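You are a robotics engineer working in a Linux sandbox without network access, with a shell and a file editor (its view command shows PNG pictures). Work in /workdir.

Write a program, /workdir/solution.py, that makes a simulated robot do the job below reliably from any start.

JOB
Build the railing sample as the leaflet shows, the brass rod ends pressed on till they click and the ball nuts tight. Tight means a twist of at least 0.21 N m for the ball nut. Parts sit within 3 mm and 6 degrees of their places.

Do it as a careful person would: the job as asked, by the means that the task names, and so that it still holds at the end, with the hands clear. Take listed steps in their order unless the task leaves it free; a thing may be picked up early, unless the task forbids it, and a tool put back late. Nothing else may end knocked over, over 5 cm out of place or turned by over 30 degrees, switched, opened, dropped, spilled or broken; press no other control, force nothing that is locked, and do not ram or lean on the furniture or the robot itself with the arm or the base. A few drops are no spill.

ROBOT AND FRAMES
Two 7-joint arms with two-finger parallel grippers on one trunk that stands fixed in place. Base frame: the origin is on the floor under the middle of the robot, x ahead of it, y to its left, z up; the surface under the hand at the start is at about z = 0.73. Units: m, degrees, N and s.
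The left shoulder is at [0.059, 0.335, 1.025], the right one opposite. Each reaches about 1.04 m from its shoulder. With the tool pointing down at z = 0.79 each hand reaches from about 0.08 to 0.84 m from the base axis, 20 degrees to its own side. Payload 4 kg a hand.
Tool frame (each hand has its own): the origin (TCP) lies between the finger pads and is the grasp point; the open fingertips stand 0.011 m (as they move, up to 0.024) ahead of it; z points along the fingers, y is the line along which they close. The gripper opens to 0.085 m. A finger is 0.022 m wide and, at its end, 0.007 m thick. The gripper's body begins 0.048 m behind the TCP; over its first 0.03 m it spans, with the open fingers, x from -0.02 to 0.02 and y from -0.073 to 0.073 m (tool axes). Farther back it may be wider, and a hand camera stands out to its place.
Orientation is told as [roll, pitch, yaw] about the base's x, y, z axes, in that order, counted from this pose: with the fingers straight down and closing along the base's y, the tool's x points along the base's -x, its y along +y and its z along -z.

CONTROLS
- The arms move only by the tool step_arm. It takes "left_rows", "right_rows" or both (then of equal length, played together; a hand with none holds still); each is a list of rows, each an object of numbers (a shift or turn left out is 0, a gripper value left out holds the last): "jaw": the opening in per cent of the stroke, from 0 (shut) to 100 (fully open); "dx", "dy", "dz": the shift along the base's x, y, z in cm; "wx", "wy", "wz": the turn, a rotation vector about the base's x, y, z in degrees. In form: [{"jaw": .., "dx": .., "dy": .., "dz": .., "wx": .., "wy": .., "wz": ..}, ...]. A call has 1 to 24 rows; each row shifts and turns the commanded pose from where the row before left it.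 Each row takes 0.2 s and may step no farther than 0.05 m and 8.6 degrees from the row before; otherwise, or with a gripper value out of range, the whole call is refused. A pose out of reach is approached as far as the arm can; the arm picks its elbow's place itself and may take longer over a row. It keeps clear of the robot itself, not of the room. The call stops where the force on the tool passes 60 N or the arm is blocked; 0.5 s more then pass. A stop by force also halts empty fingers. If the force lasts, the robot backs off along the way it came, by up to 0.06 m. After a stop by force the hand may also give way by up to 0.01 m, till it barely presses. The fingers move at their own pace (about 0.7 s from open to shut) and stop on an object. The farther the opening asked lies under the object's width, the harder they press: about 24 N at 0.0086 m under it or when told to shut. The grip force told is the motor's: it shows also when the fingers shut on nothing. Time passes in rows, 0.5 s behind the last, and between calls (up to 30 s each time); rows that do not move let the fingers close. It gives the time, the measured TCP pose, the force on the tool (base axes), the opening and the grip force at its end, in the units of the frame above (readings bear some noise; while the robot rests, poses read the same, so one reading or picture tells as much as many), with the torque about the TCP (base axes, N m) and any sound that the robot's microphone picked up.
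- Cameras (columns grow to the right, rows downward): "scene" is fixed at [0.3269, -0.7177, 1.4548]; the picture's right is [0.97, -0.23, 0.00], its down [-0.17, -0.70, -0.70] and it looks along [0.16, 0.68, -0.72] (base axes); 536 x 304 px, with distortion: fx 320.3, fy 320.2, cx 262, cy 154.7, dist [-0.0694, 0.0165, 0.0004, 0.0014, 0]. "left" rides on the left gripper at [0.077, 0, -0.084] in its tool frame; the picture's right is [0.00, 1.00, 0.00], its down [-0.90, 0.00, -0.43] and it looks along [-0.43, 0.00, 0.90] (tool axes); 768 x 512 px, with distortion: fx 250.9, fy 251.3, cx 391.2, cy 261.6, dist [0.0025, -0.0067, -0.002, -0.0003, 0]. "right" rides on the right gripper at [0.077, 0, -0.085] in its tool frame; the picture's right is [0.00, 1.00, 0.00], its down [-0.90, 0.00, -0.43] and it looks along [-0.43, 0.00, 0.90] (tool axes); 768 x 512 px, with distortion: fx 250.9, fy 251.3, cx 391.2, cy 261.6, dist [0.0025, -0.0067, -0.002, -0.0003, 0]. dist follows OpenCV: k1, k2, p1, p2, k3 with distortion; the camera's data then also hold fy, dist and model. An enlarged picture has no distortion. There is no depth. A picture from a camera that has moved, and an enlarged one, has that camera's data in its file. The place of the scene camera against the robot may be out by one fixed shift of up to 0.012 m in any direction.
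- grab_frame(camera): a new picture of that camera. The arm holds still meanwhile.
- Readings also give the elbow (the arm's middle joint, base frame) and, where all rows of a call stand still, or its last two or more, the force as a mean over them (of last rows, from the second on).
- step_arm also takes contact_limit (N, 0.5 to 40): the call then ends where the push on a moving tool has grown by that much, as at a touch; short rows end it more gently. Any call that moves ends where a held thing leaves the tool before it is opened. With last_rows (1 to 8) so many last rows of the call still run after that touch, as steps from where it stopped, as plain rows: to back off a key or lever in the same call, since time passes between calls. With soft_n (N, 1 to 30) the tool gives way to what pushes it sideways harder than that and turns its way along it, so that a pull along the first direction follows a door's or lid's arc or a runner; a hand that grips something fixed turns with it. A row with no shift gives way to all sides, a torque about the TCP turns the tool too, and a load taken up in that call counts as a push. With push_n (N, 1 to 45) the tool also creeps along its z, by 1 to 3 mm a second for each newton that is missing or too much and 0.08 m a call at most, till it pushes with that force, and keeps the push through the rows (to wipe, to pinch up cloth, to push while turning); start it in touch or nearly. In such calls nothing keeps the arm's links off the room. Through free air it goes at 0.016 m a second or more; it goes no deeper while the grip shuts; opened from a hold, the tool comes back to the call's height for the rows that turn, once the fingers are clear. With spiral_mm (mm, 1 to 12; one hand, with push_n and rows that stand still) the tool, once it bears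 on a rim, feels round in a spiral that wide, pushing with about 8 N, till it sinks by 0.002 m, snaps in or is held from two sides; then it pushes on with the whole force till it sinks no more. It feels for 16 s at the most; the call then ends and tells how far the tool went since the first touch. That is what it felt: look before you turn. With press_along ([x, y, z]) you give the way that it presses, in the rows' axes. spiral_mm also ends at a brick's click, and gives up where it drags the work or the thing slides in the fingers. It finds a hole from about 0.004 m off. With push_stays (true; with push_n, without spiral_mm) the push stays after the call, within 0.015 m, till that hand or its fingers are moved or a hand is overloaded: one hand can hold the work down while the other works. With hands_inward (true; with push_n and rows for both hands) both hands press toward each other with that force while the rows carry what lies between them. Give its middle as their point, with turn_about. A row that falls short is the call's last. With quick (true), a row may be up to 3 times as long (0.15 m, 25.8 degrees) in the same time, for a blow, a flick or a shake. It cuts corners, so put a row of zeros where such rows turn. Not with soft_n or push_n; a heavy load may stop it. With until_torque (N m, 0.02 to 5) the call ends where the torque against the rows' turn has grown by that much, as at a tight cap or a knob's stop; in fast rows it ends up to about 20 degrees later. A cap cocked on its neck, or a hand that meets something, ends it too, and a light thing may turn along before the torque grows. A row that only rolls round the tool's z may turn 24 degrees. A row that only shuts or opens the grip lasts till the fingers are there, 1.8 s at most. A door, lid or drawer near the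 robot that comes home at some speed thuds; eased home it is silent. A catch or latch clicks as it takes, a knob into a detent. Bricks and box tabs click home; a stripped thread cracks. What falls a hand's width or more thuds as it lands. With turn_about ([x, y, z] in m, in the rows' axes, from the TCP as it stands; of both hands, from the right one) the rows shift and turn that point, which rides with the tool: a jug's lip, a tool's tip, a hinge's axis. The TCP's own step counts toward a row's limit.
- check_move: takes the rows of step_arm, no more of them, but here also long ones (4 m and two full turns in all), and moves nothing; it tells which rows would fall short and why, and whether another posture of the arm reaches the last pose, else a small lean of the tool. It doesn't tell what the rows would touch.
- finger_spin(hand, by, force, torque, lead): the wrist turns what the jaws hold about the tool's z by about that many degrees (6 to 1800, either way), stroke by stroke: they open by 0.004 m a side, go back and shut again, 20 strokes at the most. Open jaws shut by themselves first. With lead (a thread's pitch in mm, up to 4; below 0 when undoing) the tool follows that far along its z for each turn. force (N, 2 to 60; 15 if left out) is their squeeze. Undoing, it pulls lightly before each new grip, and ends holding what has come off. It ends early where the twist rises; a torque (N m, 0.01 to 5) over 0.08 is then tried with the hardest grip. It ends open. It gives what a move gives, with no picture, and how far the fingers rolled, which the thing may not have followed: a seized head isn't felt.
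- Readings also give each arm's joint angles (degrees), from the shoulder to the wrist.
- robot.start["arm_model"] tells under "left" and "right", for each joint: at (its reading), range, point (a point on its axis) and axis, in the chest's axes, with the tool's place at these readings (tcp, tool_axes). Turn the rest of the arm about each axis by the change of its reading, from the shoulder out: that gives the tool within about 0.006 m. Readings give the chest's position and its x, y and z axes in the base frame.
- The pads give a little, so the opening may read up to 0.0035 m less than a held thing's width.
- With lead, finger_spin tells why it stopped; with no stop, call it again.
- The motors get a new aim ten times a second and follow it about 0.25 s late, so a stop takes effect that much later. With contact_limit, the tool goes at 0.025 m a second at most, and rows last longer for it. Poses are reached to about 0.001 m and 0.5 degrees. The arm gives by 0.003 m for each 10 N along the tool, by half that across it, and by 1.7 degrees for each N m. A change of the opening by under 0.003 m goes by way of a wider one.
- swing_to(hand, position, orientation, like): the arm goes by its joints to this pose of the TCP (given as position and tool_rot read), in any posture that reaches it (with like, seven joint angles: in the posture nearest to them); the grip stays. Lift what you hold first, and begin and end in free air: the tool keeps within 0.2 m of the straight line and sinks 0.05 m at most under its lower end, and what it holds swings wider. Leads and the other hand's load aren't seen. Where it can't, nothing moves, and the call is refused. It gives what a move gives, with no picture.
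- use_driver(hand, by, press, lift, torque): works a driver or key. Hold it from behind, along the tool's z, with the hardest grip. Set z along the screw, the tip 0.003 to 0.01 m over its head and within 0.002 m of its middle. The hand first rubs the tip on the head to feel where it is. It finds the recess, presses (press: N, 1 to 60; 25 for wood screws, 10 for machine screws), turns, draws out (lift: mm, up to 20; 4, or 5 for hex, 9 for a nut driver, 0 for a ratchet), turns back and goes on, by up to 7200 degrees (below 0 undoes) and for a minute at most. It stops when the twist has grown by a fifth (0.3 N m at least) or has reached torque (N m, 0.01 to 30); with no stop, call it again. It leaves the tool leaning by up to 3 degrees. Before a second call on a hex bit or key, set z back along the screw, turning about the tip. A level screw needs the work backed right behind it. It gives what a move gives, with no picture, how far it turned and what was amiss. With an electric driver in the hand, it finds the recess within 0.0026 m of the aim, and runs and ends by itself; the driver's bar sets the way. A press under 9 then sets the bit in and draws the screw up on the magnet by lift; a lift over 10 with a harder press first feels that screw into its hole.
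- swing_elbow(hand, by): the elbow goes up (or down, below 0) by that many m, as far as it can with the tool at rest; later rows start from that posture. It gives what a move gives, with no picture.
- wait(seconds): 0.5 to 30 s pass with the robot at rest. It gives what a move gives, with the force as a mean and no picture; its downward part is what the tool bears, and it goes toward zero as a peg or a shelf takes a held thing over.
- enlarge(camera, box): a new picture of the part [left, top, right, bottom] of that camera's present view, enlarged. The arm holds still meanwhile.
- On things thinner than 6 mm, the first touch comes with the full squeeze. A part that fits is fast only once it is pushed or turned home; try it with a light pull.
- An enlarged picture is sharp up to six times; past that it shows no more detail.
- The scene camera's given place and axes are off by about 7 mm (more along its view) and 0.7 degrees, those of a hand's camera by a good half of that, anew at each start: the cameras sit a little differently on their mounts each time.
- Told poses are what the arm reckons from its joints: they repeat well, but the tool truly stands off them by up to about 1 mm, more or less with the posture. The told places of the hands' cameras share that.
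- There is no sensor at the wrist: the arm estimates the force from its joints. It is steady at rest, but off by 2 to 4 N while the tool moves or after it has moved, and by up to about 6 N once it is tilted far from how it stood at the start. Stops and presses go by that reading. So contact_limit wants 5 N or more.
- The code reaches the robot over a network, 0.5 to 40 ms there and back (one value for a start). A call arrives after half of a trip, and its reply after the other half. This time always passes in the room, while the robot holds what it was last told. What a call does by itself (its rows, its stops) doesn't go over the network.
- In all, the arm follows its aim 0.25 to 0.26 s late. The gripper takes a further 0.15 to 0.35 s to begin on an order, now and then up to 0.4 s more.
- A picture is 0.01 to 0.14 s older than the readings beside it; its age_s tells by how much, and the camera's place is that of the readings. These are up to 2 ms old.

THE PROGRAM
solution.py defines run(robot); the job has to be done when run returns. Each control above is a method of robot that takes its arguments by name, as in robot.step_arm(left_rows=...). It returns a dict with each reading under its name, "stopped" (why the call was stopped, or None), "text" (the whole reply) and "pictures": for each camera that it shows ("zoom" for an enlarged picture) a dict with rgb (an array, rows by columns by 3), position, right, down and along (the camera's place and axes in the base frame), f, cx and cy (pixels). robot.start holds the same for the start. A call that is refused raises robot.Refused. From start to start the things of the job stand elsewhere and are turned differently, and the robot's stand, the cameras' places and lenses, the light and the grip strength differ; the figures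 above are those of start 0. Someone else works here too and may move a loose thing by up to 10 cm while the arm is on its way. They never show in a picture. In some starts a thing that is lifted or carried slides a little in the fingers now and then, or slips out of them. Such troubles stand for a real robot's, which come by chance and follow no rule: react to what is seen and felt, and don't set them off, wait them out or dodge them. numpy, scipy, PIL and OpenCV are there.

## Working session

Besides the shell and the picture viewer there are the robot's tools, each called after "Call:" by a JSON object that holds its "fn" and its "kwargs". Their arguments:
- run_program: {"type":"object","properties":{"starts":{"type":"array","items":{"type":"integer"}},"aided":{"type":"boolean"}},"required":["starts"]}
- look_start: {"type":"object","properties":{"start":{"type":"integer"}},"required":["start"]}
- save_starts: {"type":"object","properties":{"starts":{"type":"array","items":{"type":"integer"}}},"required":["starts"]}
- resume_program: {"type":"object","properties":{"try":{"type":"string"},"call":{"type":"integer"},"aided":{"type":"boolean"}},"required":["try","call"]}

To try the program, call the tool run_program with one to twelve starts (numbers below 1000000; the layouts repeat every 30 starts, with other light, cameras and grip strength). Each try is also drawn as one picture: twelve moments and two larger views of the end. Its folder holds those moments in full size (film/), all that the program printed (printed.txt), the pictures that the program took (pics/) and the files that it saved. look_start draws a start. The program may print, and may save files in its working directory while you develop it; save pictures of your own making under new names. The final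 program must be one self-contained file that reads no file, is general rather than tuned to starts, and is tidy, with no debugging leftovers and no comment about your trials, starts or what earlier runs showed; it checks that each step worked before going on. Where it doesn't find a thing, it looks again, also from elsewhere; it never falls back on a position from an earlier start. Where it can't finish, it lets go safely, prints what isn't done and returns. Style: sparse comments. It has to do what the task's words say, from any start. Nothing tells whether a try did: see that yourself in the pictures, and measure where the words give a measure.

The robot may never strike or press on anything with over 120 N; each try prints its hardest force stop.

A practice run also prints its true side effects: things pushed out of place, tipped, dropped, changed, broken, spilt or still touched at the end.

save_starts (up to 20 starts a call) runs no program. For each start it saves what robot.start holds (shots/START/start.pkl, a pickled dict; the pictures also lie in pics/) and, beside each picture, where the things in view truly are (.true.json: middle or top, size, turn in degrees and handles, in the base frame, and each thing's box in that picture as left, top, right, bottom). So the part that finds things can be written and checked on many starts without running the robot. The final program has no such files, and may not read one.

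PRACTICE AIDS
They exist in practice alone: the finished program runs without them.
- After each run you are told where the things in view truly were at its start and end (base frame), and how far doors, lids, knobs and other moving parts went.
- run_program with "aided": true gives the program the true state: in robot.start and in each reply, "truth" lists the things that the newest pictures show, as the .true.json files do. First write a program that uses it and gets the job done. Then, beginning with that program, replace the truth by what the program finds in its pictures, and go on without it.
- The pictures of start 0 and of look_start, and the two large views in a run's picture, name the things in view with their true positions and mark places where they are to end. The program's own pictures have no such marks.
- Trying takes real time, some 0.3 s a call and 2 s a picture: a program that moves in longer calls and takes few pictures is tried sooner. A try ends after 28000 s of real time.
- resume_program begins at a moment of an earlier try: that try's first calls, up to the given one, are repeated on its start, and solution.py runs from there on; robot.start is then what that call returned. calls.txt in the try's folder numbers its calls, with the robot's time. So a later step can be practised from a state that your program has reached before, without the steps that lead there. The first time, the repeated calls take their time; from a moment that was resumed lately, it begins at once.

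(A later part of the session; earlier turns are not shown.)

Call:
{"fn": "run_program", "kwargs": {"starts": [3,4,5,9], "aided": true}}

```text
start 3: the program ran to its end; ended at 53 s after 38 calls; force stops 0; side effects: none; picture: runs/010_start3/film.png
truly, at the start (base frame, m): square post middle [0.501, -0.524, 0.747], turned 180.0 degrees; square cover middle [0.573, 0.174, 0.749], turned -38.0 degrees; brass neck middle [0.624, -0.181, 0.749], turned -106.0 degrees; stepped washer middle [0.433, -0.14, 0.754], turned -90.0 degrees; square post middle [0.343, -0.239, 0.843], turned -150.0 degrees; square cover middle [0.617, 0.328, 0.749], turned 178.0 degrees; brass neck middle [0.581, -0.284, 0.749], turned 87.0 degrees; stepped washer middle [0.433, -0.21, 0.754], turned -90.0 degrees; handrail middle [0.295, 0.245, 0.752], turned 93.0 degrees; cross rod middle [0.357, 0.348, 0.759], turned 0.0 degrees; cross rod middle [0.417, 0.348, 0.759], turned 0.0 degrees; cross rod middle [0.477, 0.348, 0.759], turned 0.0 degrees; ball nut middle [0.573, -0.066, 0.763], turned 102.0 degrees; ball nut middle [0.352, -0.36, 0.763], turned 12.0 degrees; brass rod end middle [0.545, -0.22, 0.752], turned -173.0 degrees; brass rod end middle [0.431, -0.356, 0.752], turned -174.0 degrees
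truly, at the end (base frame, m): square post middle [0.501, -0.524, 0.747], turned 180.0 degrees; square cover middle [0.573, 0.174, 0.749], turned -38.0 degrees; brass neck middle [0.624, -0.181, 0.749], turned -106.0 degrees; stepped washer middle [0.433, -0.14, 0.754], turned -90.0 degrees; square post middle [0.343, -0.239, 0.843], turned -150.0 degrees; square cover middle [0.617, 0.328, 0.749], turned 178.0 degrees; brass neck middle [0.581, -0.284, 0.749], turned 87.0 degrees; stepped washer middle [0.433, -0.21, 0.754], turned -90.0 degrees; handrail middle [0.295, 0.245, 0.752], turned 93.0 degrees; cross rod middle [0.357, 0.348, 0.759], turned 0.0 degrees; cross rod middle [0.417, 0.348, 0.759], turned 0.0 degrees; cross rod middle [0.477, 0.348, 0.759], turned 0.0 degrees; ball nut middle [0.573, -0.066, 0.763], turned 102.0 degrees; ball nut middle [0.352, -0.36, 0.763], turned 12.0 degrees; brass rod end middle [0.545, -0.22, 0.752], turned -173.0 degrees; brass rod end middle [0.431, -0.356, 0.752], turned -174.0 degrees
(np.float64(0.7537832320039524), array([0.48269058, 0.05757726, 0.754     ]))
SHORT right [-0.0196 -0.1245  0.0111]
SHORT right [-0.0578 -0.0171  0.0421]
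SHORT right [ 0.0279 -0.1269  0.0386]

start 4: the program ran to its end; ended at 54 s after 39 calls; force stops 0; side effects: none; picture: runs/010_start4/film.png
truly, at the start (base frame, m): square post middle [0.379, -0.397, 0.843], turned 114.0 degrees; square cover middle [0.537, 0.038, 0.749], turned -147.0 degrees; brass neck middle [0.226, -0.196, 0.749], turned -77.0 degrees; stepped washer middle [0.383, -0.19, 0.754], turned -90.0 degrees; square post middle [0.435, -0.325, 0.843], turned -3.0 degrees; square cover middle [0.527, 0.126, 0.749], turned 64.0 degrees; brass neck middle [0.504, -0.067, 0.749], turned -95.0 degrees; stepped washer middle [0.383, -0.26, 0.754], turned -90.0 degrees; handrail middle [0.301, 0.043, 0.752], turned 111.0 degrees; cross rod middle [0.307, 0.297, 0.759], turned 0.0 degrees; cross rod middle [0.367, 0.297, 0.759], turned 0.0 degrees; cross rod middle [0.427, 0.297, 0.759], turned 0.0 degrees; ball nut middle [0.236, -0.246, 0.763], turned 149.0 degrees; ball nut middle [0.712, -0.307, 0.745], turned 79.0 degrees; brass rod end middle [0.441, -0.419, 0.752], turned 122.0 degrees; brass rod end middle [0.47, -0.232, 0.752], turned -109.0 degrees
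truly, at the end (base frame, m): square post middle [0.379, -0.397, 0.843], turned 114.0 degrees; square cover middle [0.537, 0.038, 0.749], turned -147.0 degrees; brass neck middle [0.226, -0.196, 0.749], turned -77.0 degrees; stepped washer middle [0.383, -0.19, 0.754], turned -90.0 degrees; square post middle [0.435, -0.325, 0.843], turned -3.0 degrees; square cover middle [0.527, 0.126, 0.749], turned 64.0 degrees; brass neck middle [0.504, -0.067, 0.749], turned -95.0 degrees; stepped washer middle [0.383, -0.26, 0.754], turned -90.0 degrees; handrail middle [0.301, 0.043, 0.752], turned 111.0 degrees; cross rod middle [0.307, 0.297, 0.759], turned 0.0 degrees; cross rod middle [0.367, 0.297, 0.759], turned 0.0 degrees; cross rod middle [0.427, 0.297, 0.759], turned 0.0 degrees; ball nut middle [0.236, -0.246, 0.763], turned 149.0 degrees; ball nut middle [0.712, -0.307, 0.745], turned 79.0 degrees; brass rod end middle [0.441, -0.419, 0.752], turned 122.0 degrees; brass rod end middle [0.47, -0.232, 0.752], turned -109.0 degrees
(np.float64(0.797979396217735), array([0.42831267, 0.00461707, 0.754     ]))
SHORT right [-0.0351  0.0973  0.0281]
SHORT right [ 0.0497 -0.0122  0.0249]

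start 5: the program ran to its end; ended at 59 s after 38 calls; force stops 0; side effects: none; picture: runs/010_start5/film.png
truly, at the start (base frame, m): square post middle [0.741, -0.166, 0.831], turned -16.0 degrees; square cover middle [0.707, 0.446, 0.749], turned -112.0 degrees; brass neck middle [0.619, -0.221, 0.749], turned -87.0 degrees; stepped washer middle [0.483, -0.09, 0.754], turned -90.0 degrees; square post middle [0.705, -0.252, 0.843], turned -47.0 degrees; square cover middle [0.669, 0.328, 0.749], turned -60.0 degrees; brass neck middle [0.683, 0.074, 0.749], turned 172.0 degrees; stepped washer middle [0.483, -0.16, 0.754], turned -90.0 degrees; handrail middle [0.409, 0.149, 0.752], turned -101.0 degrees; cross rod middle [0.407, 0.398, 0.759], turned 0.0 degrees; cross rod middle [0.467, 0.398, 0.759], turned 0.0 degrees; cross rod middle [0.527, 0.398, 0.759], turned 0.0 degrees; ball nut middle [0.478, -0.287, 0.763], turned -127.0 degrees; ball nut middle [0.363, -0.263, 0.763], turned 84.0 degrees; brass rod end middle [0.543, -0.306, 0.752], turned -180.0 degrees; brass rod end middle [0.439, -0.188, 0.752], turned 100.0 degrees
truly, at the end (base frame, m): square post middle [0.741, -0.166, 0.831], turned -16.0 degrees; square cover middle [0.707, 0.446, 0.749], turned -112.0 degrees; brass neck middle [0.619, -0.221, 0.749], turned -87.0 degrees; stepped washer middle [0.483, -0.09, 0.754], turned -90.0 degrees; square post middle [0.705, -0.252, 0.843], turned -47.0 degrees; square cover middle [0.669, 0.328, 0.749], turned -60.0 degrees; brass neck middle [0.683, 0.074, 0.749], turned 172.0 degrees; stepped washer middle [0.483, -0.16, 0.754], turned -90.0 degrees; handrail middle [0.409, 0.149, 0.752], turned -101.0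 degrees; cross rod middle [0.407, 0.398, 0.759], turned 0.0 degrees; cross rod middle [0.467, 0.398, 0.759], turned 0.0 degrees; cross rod middle [0.527, 0.398, 0.759], turned 0.0 degrees; ball nut middle [0.478, -0.287, 0.763], turned -127.0 degrees; ball nut middle [0.363, -0.263, 0.763], turned 84.0 degrees; brass rod end middle [0.543, -0.306, 0.752], turned -180.0 degrees; brass rod end middle [0.439, -0.188, 0.752], turned 100.0 degrees
(np.float64(0.5782770457117838), array([0.52569488, 0.108946  , 0.754     ]))

start 9: the program ran to its end; ended at 57 s after 38 calls; force stops 0; side effects: none; picture: runs/010_start9/film.png
truly, at the start (base frame, m): square post middle [0.432, -0.47, 0.843], turned 179.0 degrees; square cover middle [0.725, 0.224, 0.746], turned -68.0 degrees; brass neck middle [0.683, -0.409, 0.749], turned -52.0 degrees; stepped washer middle [0.483, -0.29, 0.754], turned -90.0 degrees; square post middle [0.642, -0.205, 0.843], turned -69.0 degrees; square cover middle [0.661, -0.083, 0.749], turned 82.0 degrees; brass neck middle [0.454, -0.236, 0.749], turned 35.0 degrees; stepped washer middle [0.483, -0.36, 0.754], turned -90.0 degrees; handrail middle [0.388, -0.09, 0.752], turned -90.0 degrees; cross rod middle [0.407, 0.197, 0.759], turned 0.0 degrees; cross rod middle [0.467, 0.197, 0.759], turned 0.0 degrees; cross rod middle [0.527, 0.197, 0.759], turned 0.0 degrees; ball nut middle [0.375, -0.452, 0.763], turned -94.0 degrees; ball nut middle [0.555, -0.395, 0.763], turned 13.0 degrees; brass rod end middle [0.439, -0.079, 0.752], turned 74.0 degrees; brass rod end middle [0.334, -0.395, 0.752], turned 58.0 degrees
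truly, at the end (base frame, m): square post middle [0.432, -0.47, 0.843], turned 179.0 degrees; square cover middle [0.725, 0.224, 0.746], turned -68.0 degrees; brass neck middle [0.683, -0.409, 0.749], turned -52.0 degrees; stepped washer middle [0.483, -0.29, 0.754], turned -90.0 degrees; square post middle [0.642, -0.205, 0.843], turned -69.0 degrees; square cover middle [0.661, -0.083, 0.749], turned 82.0 degrees; brass neck middle [0.454, -0.236, 0.749], turned 35.0 degrees; stepped washer middle [0.483, -0.36, 0.754], turned -90.0 degrees; handrail middle [0.388, -0.09, 0.752], turned -90.0 degrees; cross rod middle [0.407, 0.197, 0.759], turned 0.0 degrees; cross rod middle [0.467, 0.197, 0.759], turned 0.0 degrees; cross rod middle [0.527, 0.197, 0.759], turned 0.0 degrees; ball nut middle [0.375, -0.452, 0.763], turned -94.0 degrees; ball nut middle [0.555, -0.395, 0.763], turned 13.0 degrees; brass rod end middle [0.439, -0.079, 0.752], turned 74.0 degrees; brass rod end middle [0.334, -0.395, 0.752], turned 58.0 degrees
(np.float64(0.6797951310576152), array([ 0.52426855, -0.09396587,  0.754     ]))
SHORT left [-0.0003  0.0002 -0.0206]
SHORT right [-0.0277  0.0783  0.0232]
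SHORT right [ 0.0568 -0.0313  0.0186]
SHORT right [-0.0009  0.0323  0.001 ]
```

```bash
cd /workdir; ls; ls dev; ls runs; stat -c '%w %y %n' runs/010*
```

```text
dev
pics
runs
shots
solution.py
start0
dv.py
k_kin.py
k_parts.py
k_vis.py
mont.py
p1.py
p2.py
p3.py
p4.py
p5.py
p6.py
p7.py
probe2.py
probe_lib.py
t_ba.py
t_cal.py
t_dims.py
t_pinv.py
002_start1
003_start0
004_start0
005_start0
006_start1
007_start1
008_start1
009_start1
010_start3
010_start4
010_start5
010_start9
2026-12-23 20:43:14.584856129 +0000 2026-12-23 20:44:44.200852105 +0000 runs/010_start3
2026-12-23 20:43:11.636856262 +0000 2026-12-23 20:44:42.616852176 +0000 runs/010_start4
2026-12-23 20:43:09.728856348 +0000 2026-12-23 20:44:46.752851990 +0000 runs/010_start5
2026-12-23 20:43:14.944856113 +0000 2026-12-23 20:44:47.880851940 +0000 runs/010_start9
```

```bash
cd /workdir/dev; cat k_kin.py k_vis.py k_parts.py
```

```text
import numpy as np
import cv2
from scipy import ndimage
from scipy.spatial import ConvexHull
from scipy.spatial.transform import Rotation

MM = 0.001
X, Y, Z = np.eye(3)
DOWN = np.diag([-1.0, 1.0, -1.0])


def turn(axis, degrees):
    return Rotation.from_rotvec(np.asarray(axis, float) * degrees, degrees=True).as_matrix()


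def rotvec(R):
    return Rotation.from_matrix(R).as_rotvec()


def unit(v):
    return v / np.maximum(np.linalg.norm(v, axis=-1, keepdims=True), 1e-12)


def aim(yaw, lean=0.0):
    """Tool pointing down; a positive lean lowers the camera and swings the fingers away from it."""
    return turn(Z, yaw) @ turn(Y, -lean) @ DOWN


def pose(p=(0, 0, 0), R=np.eye(3)):
    T = np.eye(4)
    T[:3, :3], T[:3, 3] = R, p
    return T


def shifted(T, d):
    return pose(T[:3, 3] + d, T[:3, :3])


def apply(T, points):
    return np.asarray(points) @ T[:3, :3].T + T[:3, 3]


inv = np.linalg.inv


class Chain:
    """Kinematics of one arm, for batches of postures (radians)."""

    def __init__(self, start, side):
        model = start['arm_model'][side]
        chest = pose(start['chest position'], np.array(start['chest axes']).T)
        self.at = np.radians(model['at'])
        self.low, self.high = np.radians(model['range']).T
        self.points = apply(chest, model['point'])
        self.axes = unit(np.array(model['axis']) @ chest[:3, :3].T)
        self.tool = chest @ pose(model['tcp'], Rotation.from_matrix(np.array(model['tool_axes']).T).as_matrix())
        self.cross = np.array([np.cross(np.eye(3), a) for a in self.axes])
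        T, points, axes = self.forward(np.zeros((1, 7)))
        self.sense = np.sign(axes[0].sum(axis=1))
        self.upright = T[0, :3, :3]
        self.shoulder = points[0, 1]
        self.upper, self.fore, self.hand = np.diff(np.r_[points[0, 1::2, 2], T[0, 2, 3]])
        self.outward = np.sign(self.shoulder[1])

    def forward(self, q):
        """Tool poses, joint points and joint axes."""
        n = len(q)
        R, t = np.tile(np.eye(3), (n, 1, 1)), np.zeros((n, 3))
        points, axes = np.empty((n, 7, 3)), np.empty((n, 7, 3))
        sin, cos = np.sin(q - self.at), np.cos(q - self.at)
        for j, K in enumerate(self.cross):
            points[:, j], axes[:, j] = R @ self.points[j] + t, R @ self.axes[j]
            R = R @ (np.eye(3) + sin[:, j, None, None] * K + (1 - cos[:, j, None, None]) * (K @ K))
            t = points[:, j] - R @ self.points[j]
        T = np.tile(np.eye(4), (n, 1, 1))
        T[:, :3, :3], T[:, :3, 3] = R @ self.tool[:3, :3], R @ self.tool[:3, 3] + t
        return T, points, axes

    def inverse(self, T, swivel, flip):
        """Postures [pose, option, joint] for elbow swivels and wrist flips; NaN where out of reach."""
        line = T[:, :3, 3] - self.hand * T[:, :3, 2] - self.shoulder
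        far = np.linalg.norm(line, axis=1, keepdims=True)
        n = line / far
        out = unit(np.cross(Z, n))
        up = np.cross(n, out)
        along = (self.upper ** 2 - self.fore ** 2 + far ** 2) / (2 * far)
        across = np.sqrt(np.where(along < self.upper, self.upper ** 2 - along ** 2, np.nan))
        swivel = swivel[:, None] * self.outward
        elbow = (along * n)[:, None] + across[:, None] * (np.cos(swivel) * up[:, None] + np.sin(swivel) * out[:, None])
        angles, R = [], np.eye(3)
        for link, sign in ((elbow, 1), (line[:, None] - elbow, 1), (T[:, None, :3, 2], flip)):
            v = np.einsum('...ji,...j->...i', R, unit(link))
            a, b = np.arctan2(sign * v[..., 1], sign * v[..., 0]), sign * np.arccos(np.clip(v[..., 2], -1, 1))
            ca, sa, cb, sb = np.cos(a), np.sin(a), np.cos(b), np.sin(b)
            R = R @ np.stack([ca * cb, -sa, ca * sb, sa * cb, ca, sa * sb, -sb, 0 * a, cb], -1).reshape(a.shape + (3, 3))
            angles += [a, b]
        rest = R.swapaxes(-1, -2) @ T[:, None, :3, :3] @ self.upright.T
        return np.stack(angles + [np.arctan2(rest[..., 1, 0], rest[..., 0, 0])], -1) * self.sense


def ring(radius, z, n=48):
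    a = np.linspace(0, 2 * np.pi, n, endpoint=False)
    return np.c_[radius * np.cos(a), radius * np.sin(a), np.full(n, z)]


def rect(hx, hy, z, x=0.0, y=0.0):
    return np.array([[x + hx, y + hy, z], [x - hx, y + hy, z], [x - hx, y - hy, z], [x + hx, y - hy, z]], float)


def loop(points):
    return np.stack([points, np.roll(points, -1, axis=0)], axis=1)


def lathe(*profile):
    return np.vstack([ring(r, z) for r, z in profile])


def prism(*levels):
    """Edges of a stack of like polygons."""
    return np.vstack([loop(p) for p in levels] + [np.stack(pair, axis=1) for pair in zip(levels, levels[1:])])


def hidden(planes, eye, points):
    """Which points the convex body hides from the eye."""
    a = planes[:, :3] @ eye + planes[:, 3]
    b = points @ planes[:, :3].T + planes[:, 3]
    t = a / np.where(a == b, 1e-12, a - b)
    enter = np.where((a > 0) & (b <= 0), t, 0).max(axis=1)
    leave = np.where((a <= 0) & (b > 0), t, 1).min(axis=1)
    return ~((a > 0) & (b > 0)).any(axis=1) & (enter < leave)


class Shape:
    """A part in mm: convex bodies seen by their outline, convex blocks seen by their edges, and marks."""

    def __init__(self, bodies=(), blocks=(), marks=()):
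        self.bodies = [np.asarray(b) * MM for b in bodies]
        self.marks = np.vstack([np.empty((0, 2, 3)), *blocks, *marks]) * MM
        solids = self.bodies + [b.reshape(-1, 3) * MM for b in blocks]
        self.planes = [np.unique(ConvexHull(s).equations.round(7), axis=0) + [0, 0, 0, 0.15 * MM] for s in solids]
        corners = np.vstack(solids)
        self.low, self.high = corners.min(axis=0), corners.max(axis=0)
        self.middle = (self.low + self.high) / 2
        self.corners = np.array(np.meshgrid(*zip(self.low, self.high))).reshape(3, -1).T

    def hides(self, eye, points):
        return np.any([hidden(planes, eye, points) for planes in self.planes], axis=0)

    def contour(self, eye, count):
        """Points and tangents along what shows from the eye, in the part's frame."""
        segments = [self.marks]
        for body in self.bodies:
            ahead = unit(body.mean(axis=0) - eye)
            side = unit(np.cross(ahead, np.eye(3)[np.argmin(np.abs(ahead))]))
            rays = (body - eye) @ np.array([side, np.cross(ahead, side), ahead]).T
            hull = cv2.convexHull((1000 * rays[:, :2] / rays[:, 2:]).astype(np.float32), returnPoints=False)
            segments.append(loop(body[hull.ravel()]))
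        a, b = np.vstack(segments).swapaxes(0, 1)
        lengths = np.linalg.norm(unit(b - eye) - unit(a - eye), axis=1)
        ends = np.cumsum(lengths)
        at = (np.arange(count) + 0.5) / count * ends[-1]
        k = np.searchsorted(ends, at)
        points = b[k] + (a - b)[k] * ((ends[k] - at) / lengths[k])[:, None]
        shown = ~self.hides(eye, points)
        return points[shown], unit(b - a)[k][shown]


def sample(image, uv):
    uv = uv.astype(np.float32)
    flat = uv.reshape(len(uv), -1, 2)
    values = cv2.remap(image, flat[..., 0], flat[..., 1], cv2.INTER_LINEAR, borderMode=cv2.BORDER_REPLICATE)
    return values.reshape(uv.shape[:-1] + image.shape[2:])


class View:
    """An undistorted picture, its camera pose and the things that may stand in its way."""

    def __init__(self, picture, mount=np.eye(4), blockers=()):
        axes = Rotation.from_matrix(np.array([picture['right'], picture['down'], picture['along']]).T).as_matrix()
        self.told = pose(picture['position'], axes)
        self.T = self.told @ mount
        self.f, self.centre = picture['f'], np.array([picture['cx'], picture['cy']])
        self.rgb = np.ascontiguousarray(picture['rgb'])
        self.size = np.array(self.rgb.shape[1::-1])
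        self.blockers = list(blockers)
        self.tone = cv2.GaussianBlur(np.sqrt(self.rgb.astype(np.float32) + 8), (0, 0), 1.0)
        gx, gy = (cv2.Sobel(self.tone, cv2.CV_32F, *d, scale=1 / 8) for d in ((1, 0), (0, 1)))
        power = (gx ** 2 + gy ** 2).sum(axis=2)
        self.grain = float(np.sqrt(np.percentile(power, 40))) + 0.005
        doubled = np.dstack([(gx ** 2 - gy ** 2).sum(axis=2), 2 * (gx * gy).sum(axis=2)])
        self.edges = doubled / (power + (4 * self.grain) ** 2)[..., None]
        self.blurred = {}

    @property
    def eye(self):
        return self.T[:3, 3]

    def pixels(self, local):
        return self.centre + self.f * local[..., :2] / np.maximum(local[..., 2:], 1e-3)

    def project(self, points):
        return self.pixels(apply(inv(self.T), points))

    def on_level(self, uv, z):
        rays = np.c_[(np.reshape(uv, (-1, 2)) - self.centre) / self.f, np.ones(np.size(uv) // 2)] @ self.T[:3, :3].T
        return self.eye + rays * ((z - self.eye[2]) / np.minimum(rays[:, 2], -1e-3))[:, None]

    def shows(self, points, border=3):
        uv = self.project(points)
        shown = ((uv > border) & (uv < self.size - 1 - border)).all(axis=1)
        for shape, T in self.blockers:
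            shown &= ~shape.hides(apply(inv(T), self.eye), apply(inv(T), points))
        return shown

    def outline(self, shape, T, count):
        """The shown points of a part's contour, their normals in the picture, and the share that shows."""
        points, tangents = shape.contour(apply(inv(T), self.eye), count)
        shown = self.shows(apply(T, points))
        points, tangents = points[shown], tangents[shown]
        along = unit(self.project(apply(T, points + tangents * 0.1 * MM)) - self.project(apply(T, points)))
        return points, along[:, ::-1] * [1, -1], shown.mean() if len(shown) else 0.0

    def scale(self, point):
        return self.f / max(apply(inv(self.T), point)[2], 0.02)

    def match(self, shape, T, reach, count=400):
        """For points of the contour, the nearest clear edge across it."""
        points, normals, _ = self.outline(shape, T, count)
        if not len(points):
            return points, normals, np.empty(0), np.empty(0)
        uv = self.project(apply(T, points))
        wide = max(reach * self.scale(apply(T, shape.middle)), 2.0)
        steps = np.arange(-np.ceil(wide) - 2, np.ceil(wide) + 3)
        line = uv[:, None] + steps[:, None] * normals[:, None]
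        along = (normals[:, ::-1] * [-1, 1])[:, None]
        profile = sum(sample(self.tone, line + k * along) for k in (-2, 0, 2)) / 3
        slope = np.linalg.norm(profile[:, 2:] - profile[:, :-2], axis=2) / 2
        before, here, after = slope[:, :-2], slope[:, 1:-1], slope[:, 2:]
        clear = here ** 2 / (here ** 2 + (4 * self.grain) ** 2)
        merit = clear * here ** 0.2 * np.exp(-(steps[2:-2] / wide) ** 2) * ((here >= before) & (here > after))
        k = (np.arange(len(uv)), merit.argmax(axis=1))
        offset = steps[2:-2][k[1]] + np.clip(0.5 * (after[k] - before[k]) / np.maximum(2 * here[k] - before[k] - after[k], 1e-6), -1, 1)
        return points, normals, (uv * normals).sum(axis=1) + offset, clear[k] * (merit[k] > 0)

    def agreement(self, shape, T, shifts=np.zeros((1, 3)), blur=0.4 * MM, count=240):
        """How well edges in the picture run along the contour, for each shift of the part, and how much of it shows."""
        points, normals, share = self.outline(shape, T, count)
        if len(points) < 8:
            return np.zeros(len(shifts)), 0.0
        sigma = round(max(blur * self.scale(apply(T, shape.middle)), 0.5) * 2) / 2
        if sigma not in self.blurred:
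            self.blurred[sigma] = cv2.GaussianBlur(self.edges, (0, 0), sigma) * np.sqrt(1 + (sigma / 2) ** 2)
        R = self.T[:3, :3]
        local = ((apply(T, points) - self.eye) @ R).astype(np.float32) + (shifts @ R).astype(np.float32)[:, None]
        doubled = np.c_[normals[:, 0] ** 2 - normals[:, 1] ** 2, 2 * normals[:, 0] * normals[:, 1]]
        found = sample(self.blurred[sigma], self.pixels(local))
        return np.einsum('spk,pk->s', found, doubled.astype(np.float32)) / len(points), share


def nudge(x):
    return pose(x[:3], Rotation.from_rotvec(x[3:6]).as_matrix())


def adjust(views, shape, model, sigma, reaches):
    """Robust fit of a contour; model(x) gives the part's pose and the views' poses, sigma how free each x is."""
    x = np.zeros(len(sigma))
    for reach in reaches:
        T, cameras = model(x * sigma)
        for view, camera in zip(views, cameras):
            view.T = camera
        matches = [view.match(shape, T, reach) for view in views]
        scales = [view.scale(apply(T, shape.middle)) * reach / 4 for view in views]
        weight = np.concatenate([m[3] for m in matches])

        def misfit(x):
            T, cameras = model(x * sigma)
            return np.concatenate([((view.pixels(apply(inv(camera) @ T, points)) * normals).sum(axis=1) - target) / scale
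                                   for view, camera, scale, (points, normals, target, _) in zip(views, cameras, scales, matches)])

        r = misfit(x)
        J = np.array([(misfit(x + d) - r) / 1e-3 for d in 1e-3 * np.eye(len(x))]).T
        step = np.zeros(len(x))
        for k in range(8):
            w = 0.1 * weight / (1 + (r + J @ step) ** 2 / (9 if k < 2 else 1)) ** (1 if k < 5 else 2)
            step = -np.linalg.solve(J.T @ (w[:, None] * J) + np.eye(len(x)), J.T @ (w * r) + x)
        x = x + step
    near = np.abs(r + J @ step) < 1.5
    return x * sigma, float((weight * near).sum() / max(len(weight), 1))


def bore(z, radius, x):
    return loop(ring(radius, 0, 24)[:, [2, 0, 1]] + [x, 0, z])


TABLE, MAT = 0.730, 0.742
SPAN, HOLES, POST_TOP, STUD_TOP = 0.080, (0.045, 0.085, 0.125), 0.150, 0.202
ROD_LENGTH = 0.1995

SHAPES = {
    'plate': Shape(blocks=[prism(rect(36.8, 128.9, -1), rect(36.8, 128.9, 0))] +
                          [prism(rect(12.6, 12.6, 0, 0, y), rect(12.6, 12.6, 36, 0, y), rect(10.1, 10.1, 38.2, 0, y))
                           for y in (80, -80)],
                   marks=[loop(rect(8, 30, 1, -25))]),
    'post': Shape(bodies=[lathe((3.7, 150), (3.7, 201.2), (3, 202))],
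                  blocks=[prism(rect(14.8, 14.8, 0), rect(14.8, 14.8, 150))],
                  marks=[bore(z, 5.5, x) for z in (45, 85, 125) for x in (14.8, -14.8)]),
    'cover': Shape(bodies=[np.vstack([rect(26, 24, z) for z in (0, 8)] + [rect(24, 26, z) for z in (0, 8)]),
                           np.vstack([rect(21.5, 21.5, 8), rect(21.5, 21.5, 11.5), rect(18.5, 18.5, 14)])],
                   marks=[loop(rect(15.55, 15.55, 14))] * 2),
    'rod': Shape(bodies=[lathe((9, 0), (9, -2), (6.5, -4.3), (2.5, -5.4)), lathe((5, 0), (5, 188.7), (3.7, 190)),
                         lathe((3, 190), (3, 198.7), (2.3, 199.5))]),
    'end': Shape(bodies=[lathe((8.6, 0), (10, 1.2), (10, 15.6), (8, 19.8), (0.5, 21))]),
    'neck': Shape(bodies=[lathe((11.6, z), (12.55, z + 1.8), (12.9, z + 3.6), (12.55, z + 5.4), (11.6, z + 7.2))
                          for z in (0, 7.4)],
                  marks=[loop(ring(5.3, 14.6)), loop(ring(4.5, 13.9)), loop(ring(5.3, 0))]),
    'rail': Shape(blocks=[prism(rect(124.7, 19.9, 0), rect(124.7, 19.9, 19.7))],
                  marks=[loop(ring(5.3, z) + [x, 0, 0]) for x in (80, -80) for z in (0, 19.7)]),
    'washer': Shape(bodies=[lathe((18, 0), (18, 6.3), (16.3, 7.4)), lathe((13.5, 7.4), (13.5, 9.6))],
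                    marks=[loop(ring(5.35, 9.6)), loop(ring(13.5, 9.6))]),
    'nut': Shape(bodies=[lathe(*[(17 * np.sin(a), 26.1 + 17 * np.cos(a)) for a in np.linspace(0.05, 2.6, 14)]),
                         lathe((10, 0), (10, 9))]),
}
```

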